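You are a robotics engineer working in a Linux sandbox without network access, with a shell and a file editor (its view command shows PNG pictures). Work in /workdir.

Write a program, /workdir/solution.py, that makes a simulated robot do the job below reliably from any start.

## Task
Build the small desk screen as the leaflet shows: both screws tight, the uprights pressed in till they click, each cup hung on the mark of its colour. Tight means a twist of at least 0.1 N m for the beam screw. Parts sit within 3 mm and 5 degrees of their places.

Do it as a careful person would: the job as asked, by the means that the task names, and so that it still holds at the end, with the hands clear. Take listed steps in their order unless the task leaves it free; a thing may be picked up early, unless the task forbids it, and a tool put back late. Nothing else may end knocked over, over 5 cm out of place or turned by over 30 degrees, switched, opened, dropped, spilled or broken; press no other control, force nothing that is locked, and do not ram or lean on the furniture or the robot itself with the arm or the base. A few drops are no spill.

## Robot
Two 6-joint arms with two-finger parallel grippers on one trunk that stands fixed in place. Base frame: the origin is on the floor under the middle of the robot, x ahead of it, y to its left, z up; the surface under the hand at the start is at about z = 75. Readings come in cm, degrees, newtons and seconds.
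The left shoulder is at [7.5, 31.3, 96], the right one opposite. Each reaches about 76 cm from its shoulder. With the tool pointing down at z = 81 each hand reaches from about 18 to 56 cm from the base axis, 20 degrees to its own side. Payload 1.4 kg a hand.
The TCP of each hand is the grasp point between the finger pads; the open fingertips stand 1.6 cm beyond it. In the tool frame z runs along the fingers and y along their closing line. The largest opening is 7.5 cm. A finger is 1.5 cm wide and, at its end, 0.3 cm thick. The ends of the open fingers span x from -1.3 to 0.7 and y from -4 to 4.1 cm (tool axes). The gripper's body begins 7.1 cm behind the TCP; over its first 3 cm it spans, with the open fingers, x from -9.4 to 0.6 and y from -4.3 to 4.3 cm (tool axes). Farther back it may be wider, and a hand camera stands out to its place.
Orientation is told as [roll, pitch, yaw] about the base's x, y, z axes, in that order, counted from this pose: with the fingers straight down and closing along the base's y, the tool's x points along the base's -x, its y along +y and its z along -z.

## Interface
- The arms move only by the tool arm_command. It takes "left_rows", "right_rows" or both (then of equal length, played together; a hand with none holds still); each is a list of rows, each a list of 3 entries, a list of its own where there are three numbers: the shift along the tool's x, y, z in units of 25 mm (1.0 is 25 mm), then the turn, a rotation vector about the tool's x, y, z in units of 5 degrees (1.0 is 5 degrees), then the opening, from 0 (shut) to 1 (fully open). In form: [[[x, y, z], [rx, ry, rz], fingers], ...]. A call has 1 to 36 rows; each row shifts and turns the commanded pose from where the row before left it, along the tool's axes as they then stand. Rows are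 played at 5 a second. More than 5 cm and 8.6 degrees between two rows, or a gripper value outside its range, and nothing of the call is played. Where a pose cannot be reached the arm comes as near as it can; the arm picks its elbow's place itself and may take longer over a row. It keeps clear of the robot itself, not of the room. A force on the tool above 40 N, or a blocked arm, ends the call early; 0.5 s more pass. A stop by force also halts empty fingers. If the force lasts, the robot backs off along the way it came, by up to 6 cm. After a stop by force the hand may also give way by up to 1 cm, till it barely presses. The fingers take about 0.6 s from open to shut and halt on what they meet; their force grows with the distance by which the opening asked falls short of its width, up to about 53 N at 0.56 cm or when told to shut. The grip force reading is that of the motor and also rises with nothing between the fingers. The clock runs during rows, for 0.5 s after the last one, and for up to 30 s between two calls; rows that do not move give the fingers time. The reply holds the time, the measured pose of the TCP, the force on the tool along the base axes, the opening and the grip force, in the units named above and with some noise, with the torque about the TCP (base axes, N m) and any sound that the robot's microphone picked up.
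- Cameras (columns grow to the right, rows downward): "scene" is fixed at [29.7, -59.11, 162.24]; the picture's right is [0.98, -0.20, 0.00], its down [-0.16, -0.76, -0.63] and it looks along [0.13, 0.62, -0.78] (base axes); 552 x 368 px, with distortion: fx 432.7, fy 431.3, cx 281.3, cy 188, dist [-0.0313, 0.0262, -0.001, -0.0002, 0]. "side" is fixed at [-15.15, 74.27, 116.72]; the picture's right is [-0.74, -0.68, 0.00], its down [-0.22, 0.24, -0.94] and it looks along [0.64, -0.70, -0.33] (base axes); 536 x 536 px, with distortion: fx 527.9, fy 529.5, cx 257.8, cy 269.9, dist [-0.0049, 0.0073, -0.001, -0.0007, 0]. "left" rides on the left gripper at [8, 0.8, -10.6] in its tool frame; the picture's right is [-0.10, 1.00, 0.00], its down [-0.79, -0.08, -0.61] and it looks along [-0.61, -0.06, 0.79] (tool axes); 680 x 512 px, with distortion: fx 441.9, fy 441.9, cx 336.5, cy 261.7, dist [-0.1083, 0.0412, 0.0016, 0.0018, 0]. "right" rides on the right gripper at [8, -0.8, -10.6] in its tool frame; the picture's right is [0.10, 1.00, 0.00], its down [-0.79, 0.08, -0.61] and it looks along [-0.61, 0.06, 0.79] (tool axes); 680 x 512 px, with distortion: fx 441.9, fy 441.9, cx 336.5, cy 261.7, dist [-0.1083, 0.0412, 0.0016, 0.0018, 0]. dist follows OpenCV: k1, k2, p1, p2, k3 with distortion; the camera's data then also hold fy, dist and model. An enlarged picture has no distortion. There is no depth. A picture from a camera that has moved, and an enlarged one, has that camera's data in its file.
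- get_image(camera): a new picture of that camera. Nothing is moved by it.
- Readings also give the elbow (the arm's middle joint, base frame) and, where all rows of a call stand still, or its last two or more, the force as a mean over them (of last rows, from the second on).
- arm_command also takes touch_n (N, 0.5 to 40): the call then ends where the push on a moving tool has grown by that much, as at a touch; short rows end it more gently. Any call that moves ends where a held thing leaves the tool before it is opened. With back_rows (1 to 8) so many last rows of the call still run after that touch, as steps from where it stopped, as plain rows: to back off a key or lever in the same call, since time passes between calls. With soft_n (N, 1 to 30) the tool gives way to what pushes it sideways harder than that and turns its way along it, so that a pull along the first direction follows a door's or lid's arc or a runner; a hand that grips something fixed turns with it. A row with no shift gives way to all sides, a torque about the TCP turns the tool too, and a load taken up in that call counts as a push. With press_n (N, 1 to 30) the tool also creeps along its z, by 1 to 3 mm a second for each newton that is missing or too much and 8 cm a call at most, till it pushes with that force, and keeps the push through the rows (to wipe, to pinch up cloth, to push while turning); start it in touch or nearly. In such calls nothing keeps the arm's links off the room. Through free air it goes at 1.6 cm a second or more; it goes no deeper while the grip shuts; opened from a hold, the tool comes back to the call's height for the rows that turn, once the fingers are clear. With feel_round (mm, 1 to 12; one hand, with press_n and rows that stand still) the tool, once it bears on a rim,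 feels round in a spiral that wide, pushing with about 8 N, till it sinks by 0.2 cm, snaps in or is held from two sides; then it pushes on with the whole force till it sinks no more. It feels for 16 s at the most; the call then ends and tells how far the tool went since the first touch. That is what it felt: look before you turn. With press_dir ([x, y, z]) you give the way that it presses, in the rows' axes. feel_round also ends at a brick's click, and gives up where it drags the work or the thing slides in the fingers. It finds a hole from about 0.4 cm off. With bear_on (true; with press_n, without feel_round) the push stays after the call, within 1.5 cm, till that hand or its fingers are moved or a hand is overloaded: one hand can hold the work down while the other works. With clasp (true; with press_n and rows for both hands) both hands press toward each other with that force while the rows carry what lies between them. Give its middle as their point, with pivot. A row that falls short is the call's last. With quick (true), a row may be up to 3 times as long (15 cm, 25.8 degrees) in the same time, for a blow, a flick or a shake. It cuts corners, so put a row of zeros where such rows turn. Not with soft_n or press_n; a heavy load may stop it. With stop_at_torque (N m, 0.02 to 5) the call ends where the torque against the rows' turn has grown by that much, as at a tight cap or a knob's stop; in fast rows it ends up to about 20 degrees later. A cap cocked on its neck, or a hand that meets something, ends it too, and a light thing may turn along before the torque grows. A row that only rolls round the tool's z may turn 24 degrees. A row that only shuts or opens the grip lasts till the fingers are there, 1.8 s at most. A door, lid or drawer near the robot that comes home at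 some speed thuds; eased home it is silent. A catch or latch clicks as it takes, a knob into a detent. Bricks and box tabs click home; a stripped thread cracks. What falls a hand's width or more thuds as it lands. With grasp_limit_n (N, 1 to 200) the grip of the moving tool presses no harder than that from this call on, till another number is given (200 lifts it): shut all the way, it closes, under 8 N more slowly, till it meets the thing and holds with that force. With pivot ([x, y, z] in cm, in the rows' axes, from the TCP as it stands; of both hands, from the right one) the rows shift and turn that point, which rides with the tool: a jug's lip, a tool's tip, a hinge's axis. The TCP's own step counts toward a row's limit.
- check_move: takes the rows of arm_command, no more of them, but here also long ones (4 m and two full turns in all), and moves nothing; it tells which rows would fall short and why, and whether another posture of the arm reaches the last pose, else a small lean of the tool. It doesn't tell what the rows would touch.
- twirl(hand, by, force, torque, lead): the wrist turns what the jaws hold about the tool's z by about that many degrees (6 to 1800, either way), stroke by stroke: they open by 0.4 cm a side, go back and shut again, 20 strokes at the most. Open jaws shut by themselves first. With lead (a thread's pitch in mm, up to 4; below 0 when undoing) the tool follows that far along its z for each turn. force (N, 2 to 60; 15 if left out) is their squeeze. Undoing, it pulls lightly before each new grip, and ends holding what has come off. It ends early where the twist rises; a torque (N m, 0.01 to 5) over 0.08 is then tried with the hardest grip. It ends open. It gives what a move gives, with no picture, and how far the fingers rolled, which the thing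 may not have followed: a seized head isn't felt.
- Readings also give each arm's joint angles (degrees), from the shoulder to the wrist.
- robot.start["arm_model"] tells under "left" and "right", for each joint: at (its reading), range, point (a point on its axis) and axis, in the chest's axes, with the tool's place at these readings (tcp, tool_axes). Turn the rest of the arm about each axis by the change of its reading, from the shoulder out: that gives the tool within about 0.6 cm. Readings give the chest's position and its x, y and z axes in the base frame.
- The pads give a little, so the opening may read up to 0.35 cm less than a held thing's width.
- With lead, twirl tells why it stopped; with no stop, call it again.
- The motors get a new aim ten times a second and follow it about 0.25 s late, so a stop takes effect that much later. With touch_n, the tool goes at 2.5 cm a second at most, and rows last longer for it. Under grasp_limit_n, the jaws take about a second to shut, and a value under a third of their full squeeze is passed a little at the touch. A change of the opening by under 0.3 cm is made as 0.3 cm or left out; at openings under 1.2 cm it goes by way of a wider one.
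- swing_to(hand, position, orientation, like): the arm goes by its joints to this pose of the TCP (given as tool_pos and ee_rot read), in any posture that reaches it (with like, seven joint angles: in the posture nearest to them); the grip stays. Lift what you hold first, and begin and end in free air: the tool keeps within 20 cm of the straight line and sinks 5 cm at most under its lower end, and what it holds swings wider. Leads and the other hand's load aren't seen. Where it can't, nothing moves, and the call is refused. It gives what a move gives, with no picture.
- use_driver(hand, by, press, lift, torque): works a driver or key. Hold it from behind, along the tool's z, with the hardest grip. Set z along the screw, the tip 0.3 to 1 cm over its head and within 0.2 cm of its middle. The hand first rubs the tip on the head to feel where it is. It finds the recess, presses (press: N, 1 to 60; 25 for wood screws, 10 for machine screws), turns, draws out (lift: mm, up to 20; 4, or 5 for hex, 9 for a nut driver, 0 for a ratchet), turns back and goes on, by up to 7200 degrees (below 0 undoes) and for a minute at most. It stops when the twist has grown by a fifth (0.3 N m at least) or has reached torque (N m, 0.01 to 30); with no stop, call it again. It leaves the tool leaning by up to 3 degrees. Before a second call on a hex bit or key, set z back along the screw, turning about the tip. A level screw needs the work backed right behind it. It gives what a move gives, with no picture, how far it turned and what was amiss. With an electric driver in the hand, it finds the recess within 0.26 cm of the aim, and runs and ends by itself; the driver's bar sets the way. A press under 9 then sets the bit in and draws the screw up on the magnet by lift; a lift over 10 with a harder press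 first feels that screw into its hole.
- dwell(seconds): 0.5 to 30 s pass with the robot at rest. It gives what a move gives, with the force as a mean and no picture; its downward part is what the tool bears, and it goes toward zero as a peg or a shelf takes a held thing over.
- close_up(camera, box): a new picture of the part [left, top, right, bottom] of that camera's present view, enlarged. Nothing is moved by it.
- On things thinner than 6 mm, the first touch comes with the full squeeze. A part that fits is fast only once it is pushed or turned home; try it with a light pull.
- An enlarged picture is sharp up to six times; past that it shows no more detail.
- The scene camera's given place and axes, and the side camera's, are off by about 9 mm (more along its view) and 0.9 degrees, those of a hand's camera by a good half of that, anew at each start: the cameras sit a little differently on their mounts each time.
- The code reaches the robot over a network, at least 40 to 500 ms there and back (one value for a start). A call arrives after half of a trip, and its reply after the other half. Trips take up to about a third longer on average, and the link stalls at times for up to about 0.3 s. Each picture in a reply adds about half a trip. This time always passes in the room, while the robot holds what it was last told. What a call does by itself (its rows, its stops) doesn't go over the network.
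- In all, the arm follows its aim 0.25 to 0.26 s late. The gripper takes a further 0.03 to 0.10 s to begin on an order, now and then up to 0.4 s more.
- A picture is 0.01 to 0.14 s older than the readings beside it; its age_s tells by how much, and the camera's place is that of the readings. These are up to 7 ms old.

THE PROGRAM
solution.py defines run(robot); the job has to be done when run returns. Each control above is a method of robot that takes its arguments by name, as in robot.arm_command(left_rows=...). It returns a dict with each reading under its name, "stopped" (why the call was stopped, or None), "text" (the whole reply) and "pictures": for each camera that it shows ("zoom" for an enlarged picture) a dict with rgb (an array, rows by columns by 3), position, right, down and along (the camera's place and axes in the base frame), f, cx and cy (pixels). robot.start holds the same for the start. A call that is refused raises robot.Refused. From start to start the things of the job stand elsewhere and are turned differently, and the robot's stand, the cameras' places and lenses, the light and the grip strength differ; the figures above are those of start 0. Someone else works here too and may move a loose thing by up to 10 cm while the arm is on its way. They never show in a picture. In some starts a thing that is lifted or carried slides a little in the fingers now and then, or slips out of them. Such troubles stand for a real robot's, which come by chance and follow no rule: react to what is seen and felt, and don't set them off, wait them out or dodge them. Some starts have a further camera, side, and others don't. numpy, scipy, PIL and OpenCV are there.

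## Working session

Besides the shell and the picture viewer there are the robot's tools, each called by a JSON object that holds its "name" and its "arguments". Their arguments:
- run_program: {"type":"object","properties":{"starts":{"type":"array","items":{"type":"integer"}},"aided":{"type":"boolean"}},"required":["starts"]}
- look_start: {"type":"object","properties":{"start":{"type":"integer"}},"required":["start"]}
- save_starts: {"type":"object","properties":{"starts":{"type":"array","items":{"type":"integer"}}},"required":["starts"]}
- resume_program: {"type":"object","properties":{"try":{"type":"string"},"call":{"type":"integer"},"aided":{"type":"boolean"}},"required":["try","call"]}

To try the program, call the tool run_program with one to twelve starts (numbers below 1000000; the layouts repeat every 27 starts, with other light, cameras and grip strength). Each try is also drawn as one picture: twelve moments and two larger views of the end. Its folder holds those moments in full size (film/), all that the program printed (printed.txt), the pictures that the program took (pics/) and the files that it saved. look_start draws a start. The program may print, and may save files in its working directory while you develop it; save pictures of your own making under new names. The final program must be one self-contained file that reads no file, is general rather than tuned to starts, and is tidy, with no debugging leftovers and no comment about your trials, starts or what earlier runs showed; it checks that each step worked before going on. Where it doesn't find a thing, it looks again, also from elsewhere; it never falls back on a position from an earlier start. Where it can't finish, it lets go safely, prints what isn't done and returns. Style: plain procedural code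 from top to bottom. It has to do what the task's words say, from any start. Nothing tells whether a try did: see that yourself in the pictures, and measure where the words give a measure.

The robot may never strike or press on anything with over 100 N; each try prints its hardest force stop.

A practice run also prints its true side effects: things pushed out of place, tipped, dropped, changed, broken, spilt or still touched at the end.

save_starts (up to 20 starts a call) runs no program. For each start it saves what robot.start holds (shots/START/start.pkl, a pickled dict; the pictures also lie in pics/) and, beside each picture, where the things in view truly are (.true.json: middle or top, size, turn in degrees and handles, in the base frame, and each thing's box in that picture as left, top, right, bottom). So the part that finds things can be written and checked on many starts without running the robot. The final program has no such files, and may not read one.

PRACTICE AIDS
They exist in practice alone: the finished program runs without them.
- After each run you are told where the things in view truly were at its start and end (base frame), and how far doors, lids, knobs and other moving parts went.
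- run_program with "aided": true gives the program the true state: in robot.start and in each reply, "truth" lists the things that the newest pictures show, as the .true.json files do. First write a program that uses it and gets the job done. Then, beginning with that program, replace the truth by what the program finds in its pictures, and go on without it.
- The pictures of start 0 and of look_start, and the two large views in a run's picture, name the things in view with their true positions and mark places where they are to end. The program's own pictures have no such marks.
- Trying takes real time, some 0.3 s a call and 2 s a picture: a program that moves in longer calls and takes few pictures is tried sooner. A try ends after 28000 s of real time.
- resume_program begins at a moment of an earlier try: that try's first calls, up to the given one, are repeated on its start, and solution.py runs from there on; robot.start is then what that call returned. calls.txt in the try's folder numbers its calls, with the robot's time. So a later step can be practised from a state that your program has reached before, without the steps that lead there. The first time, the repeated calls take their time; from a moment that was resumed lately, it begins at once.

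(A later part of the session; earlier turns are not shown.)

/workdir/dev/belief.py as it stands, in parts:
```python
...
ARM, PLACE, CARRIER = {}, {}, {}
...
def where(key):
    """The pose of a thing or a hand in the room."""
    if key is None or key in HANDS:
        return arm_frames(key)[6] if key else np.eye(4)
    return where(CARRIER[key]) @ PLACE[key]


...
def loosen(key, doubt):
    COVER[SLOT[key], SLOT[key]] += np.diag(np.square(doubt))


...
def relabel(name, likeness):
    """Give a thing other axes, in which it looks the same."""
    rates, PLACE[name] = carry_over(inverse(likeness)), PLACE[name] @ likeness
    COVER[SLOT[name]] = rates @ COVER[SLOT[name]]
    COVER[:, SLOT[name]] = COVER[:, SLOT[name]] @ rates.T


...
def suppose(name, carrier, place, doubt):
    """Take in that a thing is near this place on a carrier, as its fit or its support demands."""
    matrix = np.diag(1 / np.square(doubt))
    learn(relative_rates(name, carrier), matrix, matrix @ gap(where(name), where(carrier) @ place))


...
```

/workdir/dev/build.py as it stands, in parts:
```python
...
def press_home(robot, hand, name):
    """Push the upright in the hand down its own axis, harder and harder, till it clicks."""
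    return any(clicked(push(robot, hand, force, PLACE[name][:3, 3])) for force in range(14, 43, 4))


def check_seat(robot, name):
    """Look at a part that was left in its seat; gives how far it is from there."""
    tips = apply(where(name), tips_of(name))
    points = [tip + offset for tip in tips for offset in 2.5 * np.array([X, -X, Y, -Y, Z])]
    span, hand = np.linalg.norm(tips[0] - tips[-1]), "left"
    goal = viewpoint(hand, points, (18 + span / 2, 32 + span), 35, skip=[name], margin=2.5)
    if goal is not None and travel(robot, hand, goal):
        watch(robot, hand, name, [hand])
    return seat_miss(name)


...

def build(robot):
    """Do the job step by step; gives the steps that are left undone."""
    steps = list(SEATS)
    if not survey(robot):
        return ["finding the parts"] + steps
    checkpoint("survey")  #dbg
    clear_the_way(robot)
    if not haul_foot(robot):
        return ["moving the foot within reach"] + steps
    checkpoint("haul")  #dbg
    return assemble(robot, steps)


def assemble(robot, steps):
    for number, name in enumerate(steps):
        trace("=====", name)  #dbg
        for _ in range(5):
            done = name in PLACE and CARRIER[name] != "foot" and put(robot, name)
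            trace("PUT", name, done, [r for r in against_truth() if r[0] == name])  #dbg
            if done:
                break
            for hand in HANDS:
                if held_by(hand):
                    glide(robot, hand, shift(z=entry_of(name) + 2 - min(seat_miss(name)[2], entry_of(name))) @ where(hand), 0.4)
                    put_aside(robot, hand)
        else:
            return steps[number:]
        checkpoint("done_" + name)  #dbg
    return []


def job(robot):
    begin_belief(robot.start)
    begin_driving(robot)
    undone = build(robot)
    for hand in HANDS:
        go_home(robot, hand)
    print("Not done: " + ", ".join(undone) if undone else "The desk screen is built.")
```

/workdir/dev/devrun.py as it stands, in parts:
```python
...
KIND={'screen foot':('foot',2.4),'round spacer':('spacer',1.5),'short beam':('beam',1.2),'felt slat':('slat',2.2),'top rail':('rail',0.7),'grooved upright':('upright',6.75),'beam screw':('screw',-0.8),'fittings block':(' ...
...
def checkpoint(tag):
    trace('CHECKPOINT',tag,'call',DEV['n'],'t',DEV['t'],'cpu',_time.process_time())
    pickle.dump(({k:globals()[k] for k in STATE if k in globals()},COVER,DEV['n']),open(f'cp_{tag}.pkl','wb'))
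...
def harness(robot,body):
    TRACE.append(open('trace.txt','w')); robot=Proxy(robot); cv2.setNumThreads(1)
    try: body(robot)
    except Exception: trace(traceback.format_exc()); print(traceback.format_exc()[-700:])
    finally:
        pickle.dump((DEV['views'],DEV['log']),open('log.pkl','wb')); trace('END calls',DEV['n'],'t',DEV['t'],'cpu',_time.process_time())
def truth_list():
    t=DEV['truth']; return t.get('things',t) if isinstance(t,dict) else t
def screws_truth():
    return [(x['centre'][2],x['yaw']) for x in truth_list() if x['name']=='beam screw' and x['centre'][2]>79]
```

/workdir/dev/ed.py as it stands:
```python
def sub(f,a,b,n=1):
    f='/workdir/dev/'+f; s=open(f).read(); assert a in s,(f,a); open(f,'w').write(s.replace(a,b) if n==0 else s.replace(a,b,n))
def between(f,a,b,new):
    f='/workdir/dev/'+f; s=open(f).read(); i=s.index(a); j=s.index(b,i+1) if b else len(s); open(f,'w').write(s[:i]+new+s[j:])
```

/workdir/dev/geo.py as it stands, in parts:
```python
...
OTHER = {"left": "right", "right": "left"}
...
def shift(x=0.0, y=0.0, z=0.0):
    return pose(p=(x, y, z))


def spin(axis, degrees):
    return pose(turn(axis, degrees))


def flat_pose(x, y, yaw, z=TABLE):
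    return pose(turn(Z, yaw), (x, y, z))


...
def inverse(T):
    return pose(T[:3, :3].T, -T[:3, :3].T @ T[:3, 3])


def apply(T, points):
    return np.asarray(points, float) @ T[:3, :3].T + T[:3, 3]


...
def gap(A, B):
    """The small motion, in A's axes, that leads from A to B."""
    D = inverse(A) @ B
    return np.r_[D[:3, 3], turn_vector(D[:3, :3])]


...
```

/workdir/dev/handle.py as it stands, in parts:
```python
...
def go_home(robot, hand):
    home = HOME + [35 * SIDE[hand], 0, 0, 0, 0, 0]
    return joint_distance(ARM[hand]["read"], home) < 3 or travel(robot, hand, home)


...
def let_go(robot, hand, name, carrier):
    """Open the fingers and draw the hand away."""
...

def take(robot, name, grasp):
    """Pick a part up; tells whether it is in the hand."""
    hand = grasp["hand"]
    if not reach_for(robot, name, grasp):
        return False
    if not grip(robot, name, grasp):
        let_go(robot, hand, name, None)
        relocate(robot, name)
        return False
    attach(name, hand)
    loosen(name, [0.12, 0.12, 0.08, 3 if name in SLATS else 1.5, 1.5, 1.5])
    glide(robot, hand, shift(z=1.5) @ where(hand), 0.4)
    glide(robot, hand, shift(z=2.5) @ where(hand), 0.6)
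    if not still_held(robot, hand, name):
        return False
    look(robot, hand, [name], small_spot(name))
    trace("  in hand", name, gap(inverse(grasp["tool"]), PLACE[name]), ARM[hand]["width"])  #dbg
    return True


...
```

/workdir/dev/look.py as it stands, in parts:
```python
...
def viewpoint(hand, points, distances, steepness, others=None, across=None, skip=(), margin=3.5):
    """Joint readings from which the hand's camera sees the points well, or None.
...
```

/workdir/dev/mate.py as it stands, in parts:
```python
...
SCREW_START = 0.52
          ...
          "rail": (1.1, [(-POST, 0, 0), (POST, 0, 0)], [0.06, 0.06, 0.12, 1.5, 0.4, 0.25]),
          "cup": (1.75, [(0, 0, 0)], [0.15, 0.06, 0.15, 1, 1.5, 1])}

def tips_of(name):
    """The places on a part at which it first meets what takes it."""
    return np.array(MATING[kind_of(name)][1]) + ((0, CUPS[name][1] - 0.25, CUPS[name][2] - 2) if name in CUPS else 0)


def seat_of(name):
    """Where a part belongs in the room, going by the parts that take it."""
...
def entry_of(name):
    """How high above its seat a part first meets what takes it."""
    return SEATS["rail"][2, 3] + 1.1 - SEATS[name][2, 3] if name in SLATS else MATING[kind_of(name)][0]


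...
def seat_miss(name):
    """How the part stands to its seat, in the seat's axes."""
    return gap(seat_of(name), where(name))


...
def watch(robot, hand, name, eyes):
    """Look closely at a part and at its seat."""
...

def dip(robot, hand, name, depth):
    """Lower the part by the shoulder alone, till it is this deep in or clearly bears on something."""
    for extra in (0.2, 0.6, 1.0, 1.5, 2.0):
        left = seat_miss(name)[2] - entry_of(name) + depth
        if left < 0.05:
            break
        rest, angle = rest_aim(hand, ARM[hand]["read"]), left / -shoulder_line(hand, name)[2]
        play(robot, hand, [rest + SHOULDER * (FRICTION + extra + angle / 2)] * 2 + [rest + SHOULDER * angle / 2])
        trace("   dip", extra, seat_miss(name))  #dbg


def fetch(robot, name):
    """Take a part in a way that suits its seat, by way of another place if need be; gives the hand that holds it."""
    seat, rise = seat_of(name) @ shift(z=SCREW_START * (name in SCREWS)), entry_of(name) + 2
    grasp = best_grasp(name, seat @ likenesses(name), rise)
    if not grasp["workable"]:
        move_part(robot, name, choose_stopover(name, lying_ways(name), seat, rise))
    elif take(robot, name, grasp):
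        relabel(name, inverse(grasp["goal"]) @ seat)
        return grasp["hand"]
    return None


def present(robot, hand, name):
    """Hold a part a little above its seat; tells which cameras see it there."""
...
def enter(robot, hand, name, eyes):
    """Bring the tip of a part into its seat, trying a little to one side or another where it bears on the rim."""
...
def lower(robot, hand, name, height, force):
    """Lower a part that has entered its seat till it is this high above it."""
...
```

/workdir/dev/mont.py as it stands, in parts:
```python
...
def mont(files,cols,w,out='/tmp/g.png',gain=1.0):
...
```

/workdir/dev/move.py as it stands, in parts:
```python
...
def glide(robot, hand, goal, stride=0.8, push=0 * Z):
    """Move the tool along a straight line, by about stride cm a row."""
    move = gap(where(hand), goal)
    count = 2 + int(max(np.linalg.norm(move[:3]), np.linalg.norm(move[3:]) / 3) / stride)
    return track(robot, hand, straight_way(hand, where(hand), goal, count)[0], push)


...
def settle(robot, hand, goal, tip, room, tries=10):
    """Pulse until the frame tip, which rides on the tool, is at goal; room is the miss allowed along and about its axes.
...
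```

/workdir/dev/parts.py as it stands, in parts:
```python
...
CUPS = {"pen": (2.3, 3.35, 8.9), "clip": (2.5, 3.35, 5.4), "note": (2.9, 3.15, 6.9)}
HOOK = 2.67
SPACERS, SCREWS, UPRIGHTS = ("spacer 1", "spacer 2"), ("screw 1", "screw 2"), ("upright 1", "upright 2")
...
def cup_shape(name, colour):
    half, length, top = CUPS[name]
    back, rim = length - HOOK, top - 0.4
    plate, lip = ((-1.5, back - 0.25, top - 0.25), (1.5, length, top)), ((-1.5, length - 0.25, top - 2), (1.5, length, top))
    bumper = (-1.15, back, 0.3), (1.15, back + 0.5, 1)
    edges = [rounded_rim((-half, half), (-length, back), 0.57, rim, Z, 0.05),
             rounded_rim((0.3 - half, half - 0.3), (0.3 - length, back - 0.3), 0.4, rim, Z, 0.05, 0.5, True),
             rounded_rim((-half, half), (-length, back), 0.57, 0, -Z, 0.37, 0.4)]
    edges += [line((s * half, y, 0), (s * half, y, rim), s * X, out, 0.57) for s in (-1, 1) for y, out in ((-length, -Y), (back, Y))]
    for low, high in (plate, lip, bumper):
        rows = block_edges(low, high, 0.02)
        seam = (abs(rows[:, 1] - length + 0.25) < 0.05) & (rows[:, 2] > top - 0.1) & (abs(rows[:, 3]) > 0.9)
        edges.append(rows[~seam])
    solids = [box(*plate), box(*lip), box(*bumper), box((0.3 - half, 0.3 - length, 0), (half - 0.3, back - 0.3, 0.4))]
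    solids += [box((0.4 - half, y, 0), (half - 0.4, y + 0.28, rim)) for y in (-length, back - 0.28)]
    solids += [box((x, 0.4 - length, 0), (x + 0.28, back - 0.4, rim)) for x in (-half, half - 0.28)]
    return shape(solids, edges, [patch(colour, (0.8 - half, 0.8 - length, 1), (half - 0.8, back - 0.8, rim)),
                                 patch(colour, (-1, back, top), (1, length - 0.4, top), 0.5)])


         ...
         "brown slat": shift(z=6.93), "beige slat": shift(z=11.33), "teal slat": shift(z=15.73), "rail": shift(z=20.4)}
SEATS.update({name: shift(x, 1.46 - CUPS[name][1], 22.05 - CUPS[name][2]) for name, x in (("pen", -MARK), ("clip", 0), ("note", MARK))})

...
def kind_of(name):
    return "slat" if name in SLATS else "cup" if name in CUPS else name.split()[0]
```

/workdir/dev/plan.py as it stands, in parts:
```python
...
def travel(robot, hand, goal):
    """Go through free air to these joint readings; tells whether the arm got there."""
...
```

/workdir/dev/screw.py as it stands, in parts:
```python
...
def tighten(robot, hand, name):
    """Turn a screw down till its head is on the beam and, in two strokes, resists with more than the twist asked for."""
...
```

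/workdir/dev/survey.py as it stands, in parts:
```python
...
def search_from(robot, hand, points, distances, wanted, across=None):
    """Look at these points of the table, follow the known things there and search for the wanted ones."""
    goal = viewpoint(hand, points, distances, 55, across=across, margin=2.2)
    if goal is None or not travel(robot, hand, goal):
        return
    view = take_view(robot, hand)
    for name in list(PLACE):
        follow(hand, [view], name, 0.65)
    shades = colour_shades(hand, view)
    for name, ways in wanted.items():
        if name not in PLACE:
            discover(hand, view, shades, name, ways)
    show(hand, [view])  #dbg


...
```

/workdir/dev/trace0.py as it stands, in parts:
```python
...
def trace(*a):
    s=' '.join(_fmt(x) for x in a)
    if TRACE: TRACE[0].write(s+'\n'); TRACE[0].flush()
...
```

{"name": "resume_program", "arguments": {"try": "033_start0", "call": 1717, "aided": true}}

```text
start 0: the program ran to its end; ended at 2956 s after 208 calls; force stops 0; side effects: none; picture: runs/034_start0/film.png
truly, at the start (base frame, cm): screen foot middle [61.5, 7.0, 77.4], turned -90.0 degrees; round spacer middle [72.6, 31.4, 76.5], turned -164.0 degrees; round spacer middle [63.0, 36.4, 76.5], turned -167.0 degrees; short beam middle [42.4, -13.1, 76.2], turned -84.0 degrees; felt slat middle [34.7, 29.9, 77.8], turned -92.0 degrees; felt slat middle [38.5, 29.8, 77.8], turned -92.0 degrees; felt slat middle [30.9, 30.0, 77.8], turned -92.0 degrees; top rail middle [33.5, -12.7, 75.7], turned -92.0 degrees; pen cup middle [53.1, -14.9, 79.4], turned -84.0 degrees; clip cup middle [52.9, -22.1, 77.7], turned -92.0 degrees; note cup middle [52.6, -33.1, 78.4], turned -83.0 degrees; beam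 screw middle [49.5, 32.5, 77.2], turned 172.0 degrees; grooved upright middle [53.8, 41.5, 84.5], turned -98.0 degrees; beam screw middle [49.0, 28.5, 77.2], turned 172.0 degrees; grooved upright middle [53.0, 35.5, 84.5], turned -98.0 degrees; slat rest middle [34.7, 29.9, 76.0], turned -92.0 degrees
truly, at the end (base frame, cm): screen foot middle [38.7, 4.1, 77.4], turned -140.0 degrees; round spacer middle [46.4, 10.5, 77.3], turned 75.0 degrees; round spacer middle [31.0, -2.3, 77.3], turned 78.0 degrees; short beam middle [38.8, 4.1, 80.0], turned -140.0 degrees; felt slat middle [38.8, 4.1, 84.1], turned -140.0 degrees; felt slat middle [38.9, 4.1, 88.5], turned -140.0 degrees; felt slat middle [38.8, 4.0, 92.9], turned -140.0 degrees; top rail middle [38.9, 4.2, 96.1], turned -140.0 degrees; pen cup middle [45.8, 12.3, 92.7], turned -140.0 degrees; clip cup middle [37.6, 5.4, 94.5], turned -140.0 degrees; note cup middle [29.5, -1.6, 93.7], turned -140.0 degrees; beam screw middle [31.0, -2.3, 80.4], turned 136.0 degrees; grooved upright middle [25.6, -6.9, 87.9], turned 40.0 degrees; beam screw middle [46.4, 10.5, 80.4], turned 58.0 degrees; grooved upright middle [52.0, 15.1, 87.9], turned -139.0 degrees; slat rest middle [34.7, 29.9, 76.0], turned -91.0 degrees
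```

```bash
cd /workdir/dev; W=130 ./tv 034 "track\|travel\|  dip\|LOWER" | tail -120
```

```text
===== pen
  grasp left pen merit -1288.61 -1027.39 -211.18 at [0.00 -3.21 7.20] lean 50.00 0.28
  grasp right pen merit -172.54 -134.01 6.38 at [0.00 -3.21 7.20] lean 40.00 0.28
  stopover pen [54.56 -49.20 75.00] -143.87 merit 8.00 cost 0.40 500
  grasp left pen merit -2188.62 -1627.26 -1116.99 at [0.00 -1.33 7.20] lean 50.00 4.60
  grasp right pen merit 10.20 8.00 8.00 at [0.00 -1.33 7.20] lean 20.00 4.60
  is there pen 0.83
  is there pen 0.86
   settle right [0.11 0.03 0.10 0.41 0.20 -0.11] 6
  gripped pen 4.56 4.60 [-0.11 -0.04 -0.10 -0.41 -0.22 0.10]
  in hand pen [0.04 -0.18 -0.13 -0.23 -0.48 -0.11] 4.56
  is there pen 0.89
PUT pen False ((pen [-0.47 -0.81 0.00] 0.35 0))
  grasp left pen merit -1385.82 -1116.06 -170.25 at [0.00 -1.33 8.20] lean 50.00 4.60
  grasp right pen merit 7.70 8.00 8.00 at [0.00 -3.21 8.20] lean 50.00 0.28
  is there pen 0.73
  is there pen 0.77
   settle right [-0.00 -0.05 0.01 0.11 -0.56 0.10] 2
  gripped pen 0.24 0.28 [-0.00 0.05 -0.00 -0.12 0.55 -0.16]
  in hand pen [-0.09 -0.09 -0.00 -0.11 0.65 1.06] 0.24
  viewpoint left [47.38 9.25 97.14] 38 [46.41 29.67 104.81] 2.18 1.00
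  watch right pen 0.79 [0.36 -2.15 2.76 -0.50 0.02 0.80]
  watch left pen 0.67 [0.39 -2.17 2.78 -0.46 0.17 0.65]
   settle right [-0.01 0.06 0.02 0.10 0.32 -0.11] 8
  watch right pen 0.82 [0.08 0.04 1.99 -0.12 -0.42 0.10]
  watch left pen 0.64 [-0.01 0.11 1.97 -0.08 -0.31 -0.11]
   settle right [0.06 0.00 0.08 0.35 0.35 -0.05] 2
  watch right pen 0.82 [0.00 -0.11 1.93 -0.40 -0.41 0.18]
  watch left pen 0.64 [-0.01 -0.11 1.94 -0.31 -0.37 0.10]
  watch right pen 0.82 [0.12 -0.02 0.50 -0.04 -1.80 0.06]
  watch left pen 0.72 [0.11 -0.02 0.49 -0.02 -1.80 0.00]
ENTER pen 0 True [0.11 -0.02 0.49 -0.02 -1.80 0.00]
CHECKPOINT entered_pen call 1788 t 2705.70 cpu 29.46
  watch right pen 0.73 [-0.03 0.00 0.13 0.12 -0.06 -0.02]
  watch left pen 0.69 [-0.08 0.03 0.16 0.13 0.05 -0.13]
  viewpoint left [47.46 9.28 95.61] 88 [43.51 25.50 110.55] 0.22 1.00
  watch left pen 0.68 [-0.12 -0.01 0.21 -0.12 0.66 -1.58]
CHECK pen [-0.12 -0.01 0.21 -0.12 0.66 -1.58]
PUT pen True ((pen [-0.30 -0.61 0.08] -1.04 1))
CHECKPOINT done_pen call 1804 t 2740.30 cpu 32.85
===== clip
  grasp left clip merit -153.94 -106.46 -65.95 at [0.00 -3.21 3.70] lean 40.00 0.28
  grasp right clip merit 8.70 8.00 8.00 at [0.00 -3.21 4.70] lean 30.00 0.28
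  is there clip 0.83
  is there clip 0.75
   settle right [-0.09 0.07 -0.01 -0.12 -0.14 0.05] 2
  gripped clip 0.24 0.28 [0.12 0.15 0.00 -0.34 0.17 0.21]
  in hand clip [-0.10 -0.01 0.08 0.75 0.56 0.26] 0.24
  viewpoint left [39.31 2.61 97.15] 18 [37.05 23.21 106.73] 2.27 1.00
  watch right clip 0.78 [-0.29 -2.22 2.85 -0.71 0.78 0.36]
  watch left clip 0.70 [-0.27 -2.21 2.86 -0.68 0.79 0.20]
   settle right [-0.05 0.05 0.04 -0.48 0.37 0.00] 3
  watch right clip 0.80 [0.08 0.09 1.91 0.45 -0.45 -0.16]
  watch left clip 0.68 [0.07 0.09 1.91 0.46 -0.44 -0.23]
  watch right clip 0.82 [0.14 0.09 0.79 0.72 -1.82 -0.23]
  watch left clip 0.71 [0.13 0.10 0.77 0.73 -1.82 -0.28]
ENTER clip 0 True [0.13 0.10 0.77 0.73 -1.82 -0.28]
CHECKPOINT entered_clip call 1843 t 2805.70 cpu 43.84
  watch right clip 0.77 [0.26 0.08 0.11 0.28 -0.16 -0.11]
  watch left clip 0.72 [0.25 0.09 0.12 0.32 -0.15 -0.13]
  viewpoint left [39.27 2.55 95.62] 78 [33.40 23.70 115.83] 0.62 1.00
  watch left clip 0.80 [0.14 0.08 0.14 1.05 0.49 -0.27]
CHECK clip [0.14 0.08 0.14 1.05 0.49 -0.27]
PUT clip True ((clip [-0.34 -0.52 0.02] -0.74 2))
CHECKPOINT done_clip call 1859 t 2839.10 cpu 47.61
===== note
  grasp left note merit -405.68 -316.06 -64.53 at [0.00 -3.01 6.20] lean 50.00 0.28
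  grasp right note merit 7.93 6.94 8.00 at [0.00 -3.01 6.20] lean 20.00 0.28
  is there note 0.86
  is there note 0.83
   settle right [0.04 -0.07 0.08 0.13 0.02 -0.02] 3
  gripped note 0.24 0.28 [-0.02 0.01 -0.08 -0.01 0.01 -0.03]
  in hand note [0.07 -0.06 -0.05 -0.10 -0.01 0.38] 0.24
  viewpoint left [31.23 -4.06 97.15] 18 [29.34 22.41 104.77] 2.14 1.00
  watch right note 0.81 [0.02 -2.12 2.54 -0.51 0.25 0.23]
  SLIPPED note 0.62 1.53 0.78 [-0.02 -0.01 0.02 0.50 0.09 -1.37]
  watch left note 0.78 [0.00 -2.13 2.56 -0.00 0.32 -1.15]
   settle right [0.01 0.01 -0.12 -0.41 0.11 0.17] 3
  watch right note 0.76 [-0.03 0.11 2.12 0.42 -0.03 0.29]
  watch left note 0.76 [-0.04 0.11 2.13 0.41 0.00 0.26]
   settle right [-0.06 -0.02 -0.06 0.63 0.38 0.13] 6
  watch right note 0.78 [0.11 -0.01 2.06 -0.69 -0.44 -0.13]
  watch left note 0.76 [0.10 -0.01 2.07 -0.67 -0.41 -0.18]
  watch right note 0.80 [0.24 0.01 1.01 -0.27 -2.12 -0.11]
  watch left note 0.74 [0.22 0.01 1.02 -0.29 -2.09 -0.14]
ENTER note 0 True [0.22 0.01 1.02 -0.29 -2.09 -0.14]
CHECKPOINT entered_note call 1907 t 2913.60 cpu 60.64
  watch right note 0.84 [0.50 0.16 0.09 0.28 -0.72 0.11]
  watch left note 0.77 [0.49 0.16 0.11 0.27 -0.68 0.07]
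  viewpoint left [31.13 -4.23 95.61] 62 [33.10 19.06 110.39] 0.15 1.00
  watch left note 0.80 [0.28 0.12 0.13 0.53 0.80 -0.62]
CHECK note [0.28 0.12 0.13 0.53 0.80 -0.62]
PUT note True ((note [-0.28 -0.52 0.00] -1.02 1))
CHECKPOINT done_note call 1923 t 2947.60 cpu 64.34
()
END calls 1925 t 2956.10 cpu 64.39
```

```bash
cd /workdir/dev; python3 - <<'E'
import mont,glob
R='/workdir/runs/034_start0/'
fs=sorted(glob.glob(R+'ov_*'))
mont.mont([fs[-1],fs[-2],fs[-3],sorted(glob.glob(R+'film/*'))[-1]],2,620)
E
```

```text
(no output)
```

View /tmp/g.png

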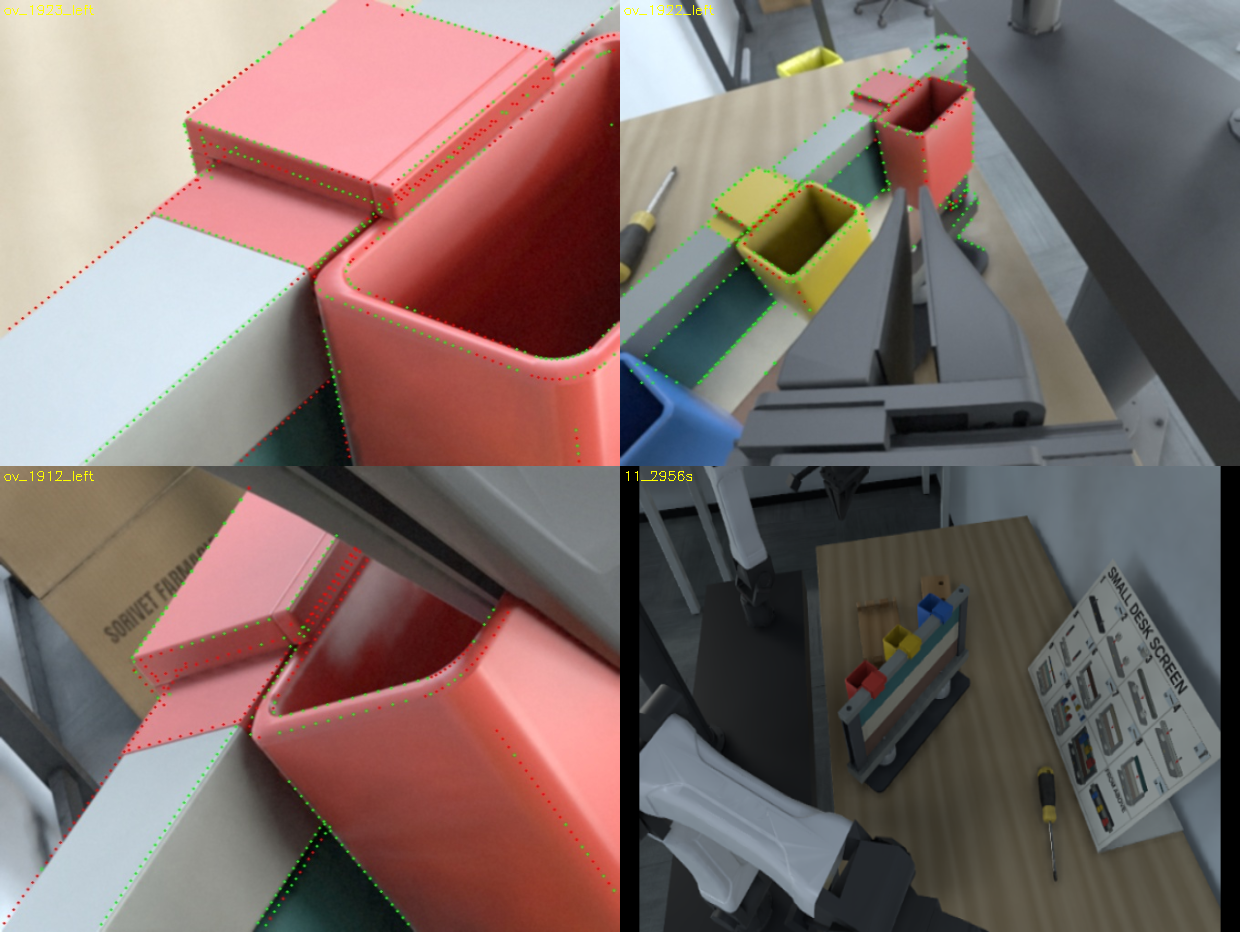

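```bash
cd /workdir/dev; ls /workdir/runs/034_start0 | grep -v ov_; head -c 600 /workdir/runs/034_start0/printed.txt; tail -3 /workdir/runs/034_start0/calls.txt | cut -c1-200; nproc; free -g | head -2; du -sh /workdir/runs; df -h /workdir | tail -1
python3 - <<'E'
from ed import *
sub('parts.py','22.05 - CUPS','22.15 - CUPS')
sub('parts.py','((-1.5, back - 0.25, top - 0.25), (1.5, length, top))','((-1.5, back - 0.25, top - 0.35), (1.5, length, top))')
sub('mate.py','"cup": (1.75,','"cup": (1.65,')
sub('handle.py','def take(robot, name, grasp):','def take(robot, name, grasp, lift=4):')
sub('handle.py','glide(robot, hand, shift(z=2.5) @ where(hand), 0.6)','glide(robot, hand, shift(z=lift - 1.5) @ where(hand), 0.6)')
sub('mate.py','elif take(robot, name, grasp):','elif take(robot, name, grasp, max(4, rise - seat_miss(name)[2]) if CARRIER[name] == "foot" else 4):')
sub('mate.py','''def dip(robot, hand, name, depth):
    """Lower the part by the shoulder alone, till it is this deep in or clearly bears on something."""''','''def dip(robot, hand, name, height):
    """Lower the part by the shoulder alone, till it is this high above its seat or clearly bears on something."""''')
sub('mate.py','left = seat_miss(name)[2] - entry_of(name) + depth','left = seat_miss(name)[2] - height')
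sub('mate.py','dip(robot, hand, name, depth)','dip(robot, hand, name, entry_of(name) - depth)')
between('build.py','def check_seat','def build','''def centre_cup(robot, hand, name, eyes):
    """Shift a cup that is hooked over the rail to the middle of its mark, and let it down there."""
    tip = shift(0, CUPS[name][1] - HOOK / 2, CUPS[name][2])
    for _ in range(4):
        settle(robot, hand, shift(z=0.25) @ seat_of(name) @ tip, PLACE[name] @ tip, [0.05, 0.15, 0.12, 2, 0.8, 2])
        dip(robot, hand, name, 0.05)
        watch(robot, hand, name, eyes)
        if abs(gap(seat_of(name) @ tip, where(name) @ tip)[0]) < 0.1:
            break


def is_seated(robot, name):
    """Look whether a part that was left in its seat sits right there."""
    tips = apply(where(name), tips_of(name))
    points = [tip + offset for tip in tips for offset in 2.5 * np.array([X, -X, Y, -Y, Z])]
    span = np.linalg.norm(tips[0] - tips[-1])
    goal = viewpoint("left", points, (18 + span / 2, 32 + span), 35, skip=[name], margin=2.5)
    if goal is not None:
        travel(robot, "left", goal)
    watch(robot, "left", name, ["left"])
    misses = apply(inverse(seat_of(name)) @ where(name), tips_of(name)) - tips_of(name)
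    trace("CHECK", name, seat_miss(name), misses)  #dbg
    return (abs(misses) < [0.2 if name in CUPS else 0.3, 0.3, 0.3]).all() and abs(seat_miss(name)[3:5]).max() < 4


def put(robot, name):
    """Take a part and leave it in its seat; tells whether it is in."""
    hand = fetch(robot, name)
    eyes = hand and present(robot, hand, name)
    if not eyes or not enter(robot, hand, name, eyes):
        return False
    checkpoint("entered_" + name)  #dbg
    height = SCREW_START * (name in SCREWS)
    lower(robot, hand, name, height + {"screw": 0.1, "upright": 0.1, "cup": 0.5}.get(kind_of(name), 0), 3)
    watch(robot, hand, name, eyes)
    if name in CUPS:
        centre_cup(robot, hand, name, eyes)
    if name in UPRIGHTS and not press_home(robot, hand, name):
        return False
    go_home(robot, OTHER[hand])
    let_go(robot, hand, name, "foot")
    loosen(name, [0.15, 0.15, 0.4, 2, 2, 2])
    seat = inverse(where("foot")) @ seat_of(name) @ shift(z=height)
    relabel(name, spin(Z, -gap(seat, PLACE[name])[5] * (name in SPACERS + SCREWS)))
    suppose(name, "foot", seat, [0.03, 0.03, 0.1, 0.5, 0.5, 1] if name in SCREWS else [0.3, 0.15, 0.3, 1.5, 1, 1])
    if name in SCREWS:
        checkpoint("in_" + name)  #dbg
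        return tighten(robot, hand, name)
    if hand != "left":
        go_home(robot, hand)
    return is_seated(robot, name) or name in UPRIGHTS


''')
sub('build.py','''            done = name in PLACE and CARRIER[name] != "foot" and put(robot, name)''','''            if name not in PLACE:
                return steps[number:]
            done = tighten(robot, "left", name) if name in SCREWS and CARRIER[name] == "foot" else put(robot, name)''')
sub('devrun.py','def screws_truth','''def final_truth(robot):
    things={}
    for cam in ('scene','left','right'):
        robot.get_image(camera=cam)
        for t in truth_list(): things[(t['name'],tuple(t['centre']))]=t
    foot=[t for t in things.values() if t['name']=='screen foot']
    if foot:
        F=flat_pose(*foot[0]['centre'][:2],foot[0]['yaw'])
        trace('FINAL',[(t['name'].split()[0],apply(inverse(F),t['centre']),t['tilt']) for t in things.values() if t['name'] in KIND and t['centre'][2]>77.25 and t is not foot[0]])
def screws_truth''')
E
cat > x1.py <<'E'
def body(robot):
    job(robot); final_truth(robot)
def run(robot): harness(robot,body)
E
python3 mk.py devrun x1
```

```text
calls.txt
cp_done_clip.pkl
cp_done_note.pkl
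cp_done_pen.pkl
cp_entered_clip.pkl
cp_entered_note.pkl
cp_entered_pen.pkl
film
film.png
log.pkl
pics
printed.txt
solution.py
trace.txt
1923 2948.2 s close_up
1924 2955.3 s arm_command
1925 2956.1 s swing_to
2
               total        used        free      shared  buff/cache   available
Mem:               3           0           3           0           0           3
842M	/workdir/runs
/dev/vda        252G  3.2G   78G   4% /
```

{"name": "run_program", "arguments": {"starts": [1,2,3,4,5,6], "aided": true}}

```text
start 1: the program ran to its end; ended at 2407 s after 1530 calls; force stops 0; side effects: none; picture: runs/035_start1/film.png
truly, at the start (base frame, cm): screen foot middle [61.5, 7.0, 77.4], turned -90.0 degrees; round spacer middle [72.4, 26.9, 76.5], turned -145.0 degrees; round spacer middle [61.0, 28.6, 76.5], turned -175.0 degrees; short beam middle [40.6, -14.1, 76.2], turned -87.0 degrees; felt slat middle [33.6, 26.3, 77.8], turned -98.0 degrees; felt slat middle [37.4, 25.8, 77.8], turned -98.0 degrees; felt slat middle [29.8, 26.8, 77.8], turned -98.0 degrees; top rail middle [30.8, -11.2, 75.7], turned -103.0 degrees; pen cup middle [49.2, -10.2, 79.4], turned -74.0 degrees; clip cup middle [49.7, -20.4, 77.7], turned -70.0 degrees; note cup middle [53.5, -29.9, 78.4], turned -74.0 degrees; beam screw middle [48.8, 26.0, 77.2], turned 179.0 degrees; grooved upright middle [51.9, 35.5, 84.5], turned -91.0 degrees; beam screw middle [48.8, 22.0, 77.2], turned 179.0 degrees; grooved upright middle [51.8, 29.5, 84.5], turned -91.0 degrees; slat rest middle [33.6, 26.3, 76.0], turned -98.0 degrees
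truly, at the end (base frame, cm): screen foot middle [37.6, -0.4, 77.4], turned -142.0 degrees; round spacer middle [29.7, -6.5, 77.3], turned 69.0 degrees; round spacer middle [45.4, 5.8, 77.3], turned 82.0 degrees; short beam middle [37.6, -0.3, 80.0], turned -142.0 degrees; felt slat middle [40.7, -5.5, 76.2], turned -145.0 degrees; felt slat middle [37.3, 25.7, 77.8], turned -98.0 degrees; felt slat middle [29.8, 26.8, 77.8], turned -98.0 degrees; top rail middle [28.8, -38.0, 75.7], turned -96.0 degrees; pen cup middle [43.0, 13.1, 79.4], turned 166.0 degrees; clip cup middle [49.7, -20.4, 77.7], turned -70.0 degrees; note cup middle [53.5, -29.9, 78.4], turned -74.0 degrees; grooved upright middle [24.1, -10.9, 87.9], turned 38.0 degrees; grooved upright middle [51.2, 10.2, 87.9], turned -141.0 degrees; slat rest middle [33.6, 26.3, 76.0], turned -98.0 degrees; fittings block middle [50.0, 29.3, 76.1], turned -92.0 degrees; cross screwdriver middle [62.3, -28.1, 76.5], turned -83.0 degrees
Not done: brown slat, beige slat, teal slat, rail, pen, clip, note

start 2: the program ran to its end; ended at 2641 s after 1543 calls; force stops 1, the hardest at 40 N; side effects: none; picture: runs/035_start2/film.png
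truly, at the start (base frame, cm): screen foot middle [61.5, 7.0, 77.4], turned -90.0 degrees; round spacer middle [72.6, 29.4, 76.5], turned -151.0 degrees; round spacer middle [59.9, 32.9, 76.5], turned 162.0 degrees; short beam middle [40.9, -20.2, 76.2], turned -86.0 degrees; felt slat middle [34.2, 32.0, 77.8], turned -83.0 degrees; felt slat middle [38.0, 32.5, 77.8], turned -83.0 degrees; felt slat middle [30.4, 31.6, 77.8], turned -83.0 degrees; top rail middle [32.9, -6.9, 75.7], turned -94.0 degrees; pen cup middle [50.9, -9.2, 79.4], turned -81.0 degrees; clip cup middle [51.2, -18.2, 77.7], turned -94.0 degrees; note cup middle [51.1, -32.6, 78.4], turned -89.0 degrees; beam screw middle [49.5, 30.5, 77.2], turned 180.0 degrees; grooved upright middle [52.5, 40.0, 84.5], turned -90.0 degrees; beam screw middle [49.5, 26.5, 77.2], turned 180.0 degrees; grooved upright middle [52.5, 34.0, 84.5], turned -90.0 degrees; slat rest middle [34.2, 32.0, 76.0], turned -83.0 degrees
truly, at the end (base frame, cm): screen foot middle [38.9, 1.7, 77.4], turned -136.0 degrees; round spacer middle [46.1, 8.6, 77.3], turned 85.0 degrees; round spacer middle [31.7, -5.1, 77.3], turned -34.0 degrees; short beam middle [38.9, 1.7, 80.0], turned -136.0 degrees; felt slat middle [55.2, 51.3, 77.2], turned 128.0 degrees; felt slat middle [38.0, 32.5, 77.8], turned -83.0 degrees; felt slat middle [30.4, 31.6, 77.8], turned -83.0 degrees; top rail middle [25.8, 23.0, 75.7], turned -83.0 degrees; pen cup middle [39.2, -20.8, 79.4], turned -88.0 degrees; clip cup middle [51.2, -18.2, 77.7], turned -94.0 degrees; note cup middle [51.1, -32.6, 78.4], turned -89.0 degrees; beam screw middle [31.7, -5.2, 80.4], turned 68.0 degrees; grooved upright middle [26.4, -10.1, 87.9], turned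 44.0 degrees; beam screw middle [46.2, 8.6, 80.4], turned 72.0 degrees; grooved upright middle [51.3, 13.6, 87.9], turned -137.0 degrees; slat rest middle [34.2, 32.0, 76.0], turned -83.0 degrees
Not done: brown slat, beige slat, teal slat, rail, pen, clip, note

start 3: the program ran to its end; ended at 508 s after 275 calls; force stops 0; side effects: none; picture: runs/035_start3/film.png
truly, at the start (base frame, cm): screen foot middle [61.5, 7.0, 77.4], turned -90.0 degrees; round spacer middle [63.5, 29.6, 76.5], turned 176.0 degrees; round spacer middle [70.5, 43.6, 76.5], turned -171.0 degrees; short beam middle [42.0, -13.4, 76.2], turned -84.0 degrees; felt slat middle [31.5, 28.3, 77.8], turned -91.0 degrees; felt slat middle [35.3, 28.2, 77.8], turned -91.0 degrees; felt slat middle [27.7, 28.4, 77.8], turned -91.0 degrees; top rail middle [29.0, -10.8, 75.7], turned -72.0 degrees; pen cup middle [54.5, -15.1, 79.4], turned -96.0 degrees; clip cup middle [52.4, -22.7, 77.7], turned -96.0 degrees; note cup middle [53.6, -36.1, 78.4], turned -95.0 degrees; grooved upright middle [50.9, 39.7, 84.5], turned -87.0 degrees; grooved upright middle [51.2, 33.7, 84.5], turned -87.0 degrees; slat rest middle [31.5, 28.3, 76.0], turned -91.0 degrees; fittings block middle [49.7, 33.4, 76.1], turned -87.0 degrees; cross screwdriver middle [63.9, -29.4, 76.5], turned -81.0 degrees
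truly, at the end (base frame, cm): screen foot middle [37.5, 2.0, 77.4], turned -144.0 degrees; round spacer middle [45.5, 7.9, 77.3], turned 62.0 degrees; round spacer middle [70.6, 51.2, 76.5], turned -173.0 degrees; short beam middle [39.7, -44.1, 76.2], turned 153.0 degrees; felt slat middle [31.5, 28.3, 77.8], turned -91.0 degrees; felt slat middle [35.3, 28.2, 77.8], turned -91.0 degrees; felt slat middle [27.7, 28.4, 77.8], turned -91.0 degrees; top rail middle [41.2, 30.8, 75.7], turned -90.0 degrees; pen cup middle [39.9, -23.3, 79.4], turned -108.0 degrees; clip cup middle [52.4, -22.7, 77.7], turned -96.0 degrees; note cup middle [53.6, -36.1, 78.4], turned -95.0 degrees; beam screw middle [48.4, 30.1, 77.2], turned -177.0 degrees; grooved upright middle [50.9, 39.7, 84.5], turned -87.0 degrees; grooved upright middle [51.2, 33.7, 84.5], turned -87.0 degrees; fittings block middle [49.7, 33.4, 76.1], turned -87.0 degrees; slat rest middle [31.5, 28.3, 76.0], turned -91.0 degrees
= "foot" else 4):
         ~~~~^^^^^^^^^^^^^^^^^^^^^^^^^^^^^^^^^^^^^^^^^^^^^^^^^^^^^^^^^^^^^^^^^^^^^^^^^^^^^^^^^^^^^^^^^
  File "solution.py", line 1714, in take
    if not reach_for(robot, name, grasp):
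           ~~~~~~~~~^^^^^^^^^^^^^^^^^^^^
  File "solution.py", line 1674, in reach_for
    relocate(robot, name)
    ~~~~~~~~^^^^^^^^^^^^^
  File "solution.py", line 1656, in relocate
    return find_again(robot, thing)
  File "solution.py", line 1431, in find_again
    ways = [shift(z=last[2, 3])] * (CARRIER[name] is None and tilt_of(last) < 8)
           ~~~~~~~~~~~~~~~~~~~~~~^~~~~~~~~~~~~~~~~~~~~~~~~~~~~~~~~~~~~~~~~~~~~~~
TypeError: can't multiply sequence by non-int of type 'numpy.bool'

start 4: the program ran to its end; ended at 1809 s after 1035 calls; force stops 1, the hardest at 40 N; side effects: none; picture: runs/035_start4/film.png
truly, at the start (base frame, cm): screen foot middle [61.5, 7.0, 77.4], turned -90.0 degrees; round spacer middle [71.1, 33.2, 76.5], turned -178.0 degrees; round spacer middle [60.2, 36.7, 76.5], turned 161.0 degrees; short beam middle [41.7, -14.0, 76.2], turned -93.0 degrees; felt slat middle [34.3, 28.8, 77.8], turned -85.0 degrees; felt slat middle [38.1, 29.1, 77.8], turned -85.0 degrees; felt slat middle [30.5, 28.5, 77.8], turned -85.0 degrees; top rail middle [27.7, -11.8, 75.7], turned -90.0 degrees; pen cup middle [50.4, -11.6, 79.4], turned -80.0 degrees; clip cup middle [50.3, -20.8, 77.7], turned -109.0 degrees; note cup middle [50.4, -35.5, 78.4], turned -93.0 degrees; beam screw middle [48.5, 30.3, 77.2], turned 176.0 degrees; grooved upright middle [52.1, 39.5, 84.5], turned -94.0 degrees; beam screw middle [48.2, 26.3, 77.2], turned 176.0 degrees; grooved upright middle [51.7, 33.6, 84.5], turned -94.0 degrees; slat rest middle [34.3, 28.8, 76.0], turned -85.0 degrees
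truly, at the end (base frame, cm): screen foot middle [40.0, 3.3, 77.4], turned -139.0 degrees; round spacer middle [47.6, 9.8, 77.3], turned -175.0 degrees; round spacer middle [32.5, -3.3, 77.3], turned 0.0 degrees; short beam middle [40.1, 3.3, 80.0], turned -139.0 degrees; felt slat middle [34.3, 28.8, 77.8], turned -85.0 degrees; felt slat middle [38.1, 29.1, 77.8], turned -85.0 degrees; felt slat middle [30.5, 28.5, 77.8], turned -85.0 degrees; top rail middle [28.2, -34.7, 75.7], turned -93.0 degrees; pen cup middle [51.3, -46.5, 79.4], turned 120.0 degrees; clip cup middle [50.3, -20.8, 77.7], turned -109.0 degrees; note cup middle [50.4, -35.5, 78.4], turned -93.0 degrees; beam screw middle [47.5, -9.9, 75.4], turned 39.0 degrees; grooved upright middle [52.1, 39.5, 84.5], turned -94.0 degrees; grooved upright middle [51.7, 33.6, 84.5], turned -94.0 degrees; slat rest middle [34.3, 28.8, 76.0], turned -85.0 degrees; fittings block middle [50.2, 33.4, 76.1], turned -94.0 degrees
Not done: screw 2, upright 1, upright 2, brown slat, beige slat, teal slat, rail, pen, clip, note

start 5: the program ran to its end; ended at 2844 s after 2139 calls; force stops 0; side effects: none; picture: runs/035_start5/film.png
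truly, at the start (base frame, cm): screen foot middle [61.5, 7.0, 77.4], turned -90.0 degrees; round spacer middle [71.9, 22.7, 76.5], turned 170.0 degrees; round spacer middle [68.2, 43.5, 76.5], turned 163.0 degrees; short beam middle [42.7, -10.3, 76.2], turned -89.0 degrees; felt slat middle [36.4, 29.4, 77.8], turned -86.0 degrees; felt slat middle [40.1, 29.7, 77.8], turned -86.0 degrees; felt slat middle [32.6, 29.1, 77.8], turned -86.0 degrees; top rail middle [34.7, -13.5, 75.7], turned -93.0 degrees; pen cup middle [50.5, -0.1, 79.4], turned -121.0 degrees; clip cup middle [50.9, -22.3, 77.7], turned -99.0 degrees; note cup middle [49.6, -34.7, 78.4], turned -98.0 degrees; beam screw middle [48.4, 26.4, 77.2], turned 178.0 degrees; grooved upright middle [51.8, 35.7, 84.5], turned -92.0 degrees; beam screw middle [48.2, 22.4, 77.2], turned 178.0 degrees; grooved upright middle [51.5, 29.7, 84.5], turned -92.0 degrees; slat rest middle [36.4, 29.4, 76.0], turned -86.0 degrees
truly, at the end (base frame, cm): screen foot middle [36.9, 2.0, 77.4], turned -143.0 degrees; round spacer middle [28.9, -4.0, 77.3], turned 31.0 degrees; round spacer middle [44.8, 8.1, 77.3], turned 178.0 degrees; short beam middle [36.9, 2.1, 80.0], turned -143.0 degrees; felt slat middle [36.9, 2.2, 84.1], turned -143.0 degrees; felt slat middle [38.8, -5.4, 76.1], turned -148.0 degrees; felt slat middle [32.8, 29.1, 77.8], turned -85.0 degrees; top rail middle [24.7, 45.4, 75.7], turned 89.0 degrees; pen cup middle [35.0, -22.5, 79.4], turned 26.0 degrees; clip cup middle [50.9, -22.3, 77.7], turned -99.0 degrees; note cup middle [49.6, -34.7, 78.4], turned -98.0 degrees; beam screw middle [28.9, -4.0, 80.4], turned 105.0 degrees; grooved upright middle [23.1, -8.2, 88.0], turned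 37.0 degrees; beam screw middle [44.9, 8.0, 80.4], turned 68.0 degrees; grooved upright middle [50.7, 12.4, 87.9], turned -144.0 degrees; slat rest middle [36.5, 29.4, 76.0], turned -85.0 degrees
Not done: beige slat, teal slat, rail, pen, clip, note

start 6: the program ran to its end; ended at 4030 s after 2456 calls; force stops 1, the hardest at 40 N; side effects: none; picture: runs/035_start6/film.png
truly, at the start (base frame, cm): screen foot middle [61.5, 7.0, 77.4], turned -90.0 degrees; round spacer middle [68.9, 31.1, 76.5], turned 177.0 degrees; round spacer middle [67.5, 44.7, 76.5], turned 146.0 degrees; short beam middle [42.4, -12.0, 76.2], turned -87.0 degrees; felt slat middle [34.3, 27.6, 77.8], turned -109.0 degrees; felt slat middle [37.9, 26.4, 77.8], turned -109.0 degrees; felt slat middle [30.6, 28.8, 77.8], turned -109.0 degrees; top rail middle [27.6, -10.6, 75.7], turned -75.0 degrees; pen cup middle [51.2, -13.7, 79.4], turned -81.0 degrees; clip cup middle [54.7, -26.7, 77.7], turned -89.0 degrees; note cup middle [54.4, -36.3, 78.4], turned -102.0 degrees; beam screw middle [48.5, 34.5, 77.2], turned 177.0 degrees; grooved upright middle [52.0, 43.8, 84.5], turned -93.0 degrees; beam screw middle [48.3, 30.5, 77.2], turned 177.0 degrees; grooved upright middle [51.7, 37.9, 84.5], turned -93.0 degrees; slat rest middle [34.3, 27.6, 76.0], turned -109.0 degrees
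truly, at the end (base frame, cm): screen foot middle [38.7, 2.4, 77.4], turned -131.0 degrees; round spacer middle [45.2, 10.0, 77.3], turned 36.0 degrees; round spacer middle [32.1, -5.1, 77.3], turned -40.0 degrees; short beam middle [38.7, 2.5, 80.0], turned 49.0 degrees; felt slat middle [34.3, 27.6, 77.8], turned -109.0 degrees; felt slat middle [37.9, 26.4, 77.8], turned -109.0 degrees; felt slat middle [30.6, 28.8, 77.8], turned -109.0 degrees; top rail middle [30.1, -39.0, 75.7], turned 102.0 degrees; pen cup middle [48.1, -19.8, 79.4], turned 142.0 degrees; clip cup middle [54.7, -26.7, 77.7], turned -89.0 degrees; note cup middle [54.4, -36.3, 78.4], turned -102.0 degrees; beam screw middle [48.5, 34.5, 77.2], turned 177.0 degrees; grooved upright middle [52.0, 43.8, 84.5], turned -93.0 degrees; beam screw middle [45.2, 10.0, 80.4], turned 16.0 degrees; grooved upright middle [51.7, 37.9, 84.5], turned -93.0 degrees; slat rest middle [34.3, 27.6, 76.0], turned -109.0 degrees
Not done: screw 1, screw 2, upright 1, upright 2, brown slat, beige slat, teal slat, rail, pen, clip, note
```

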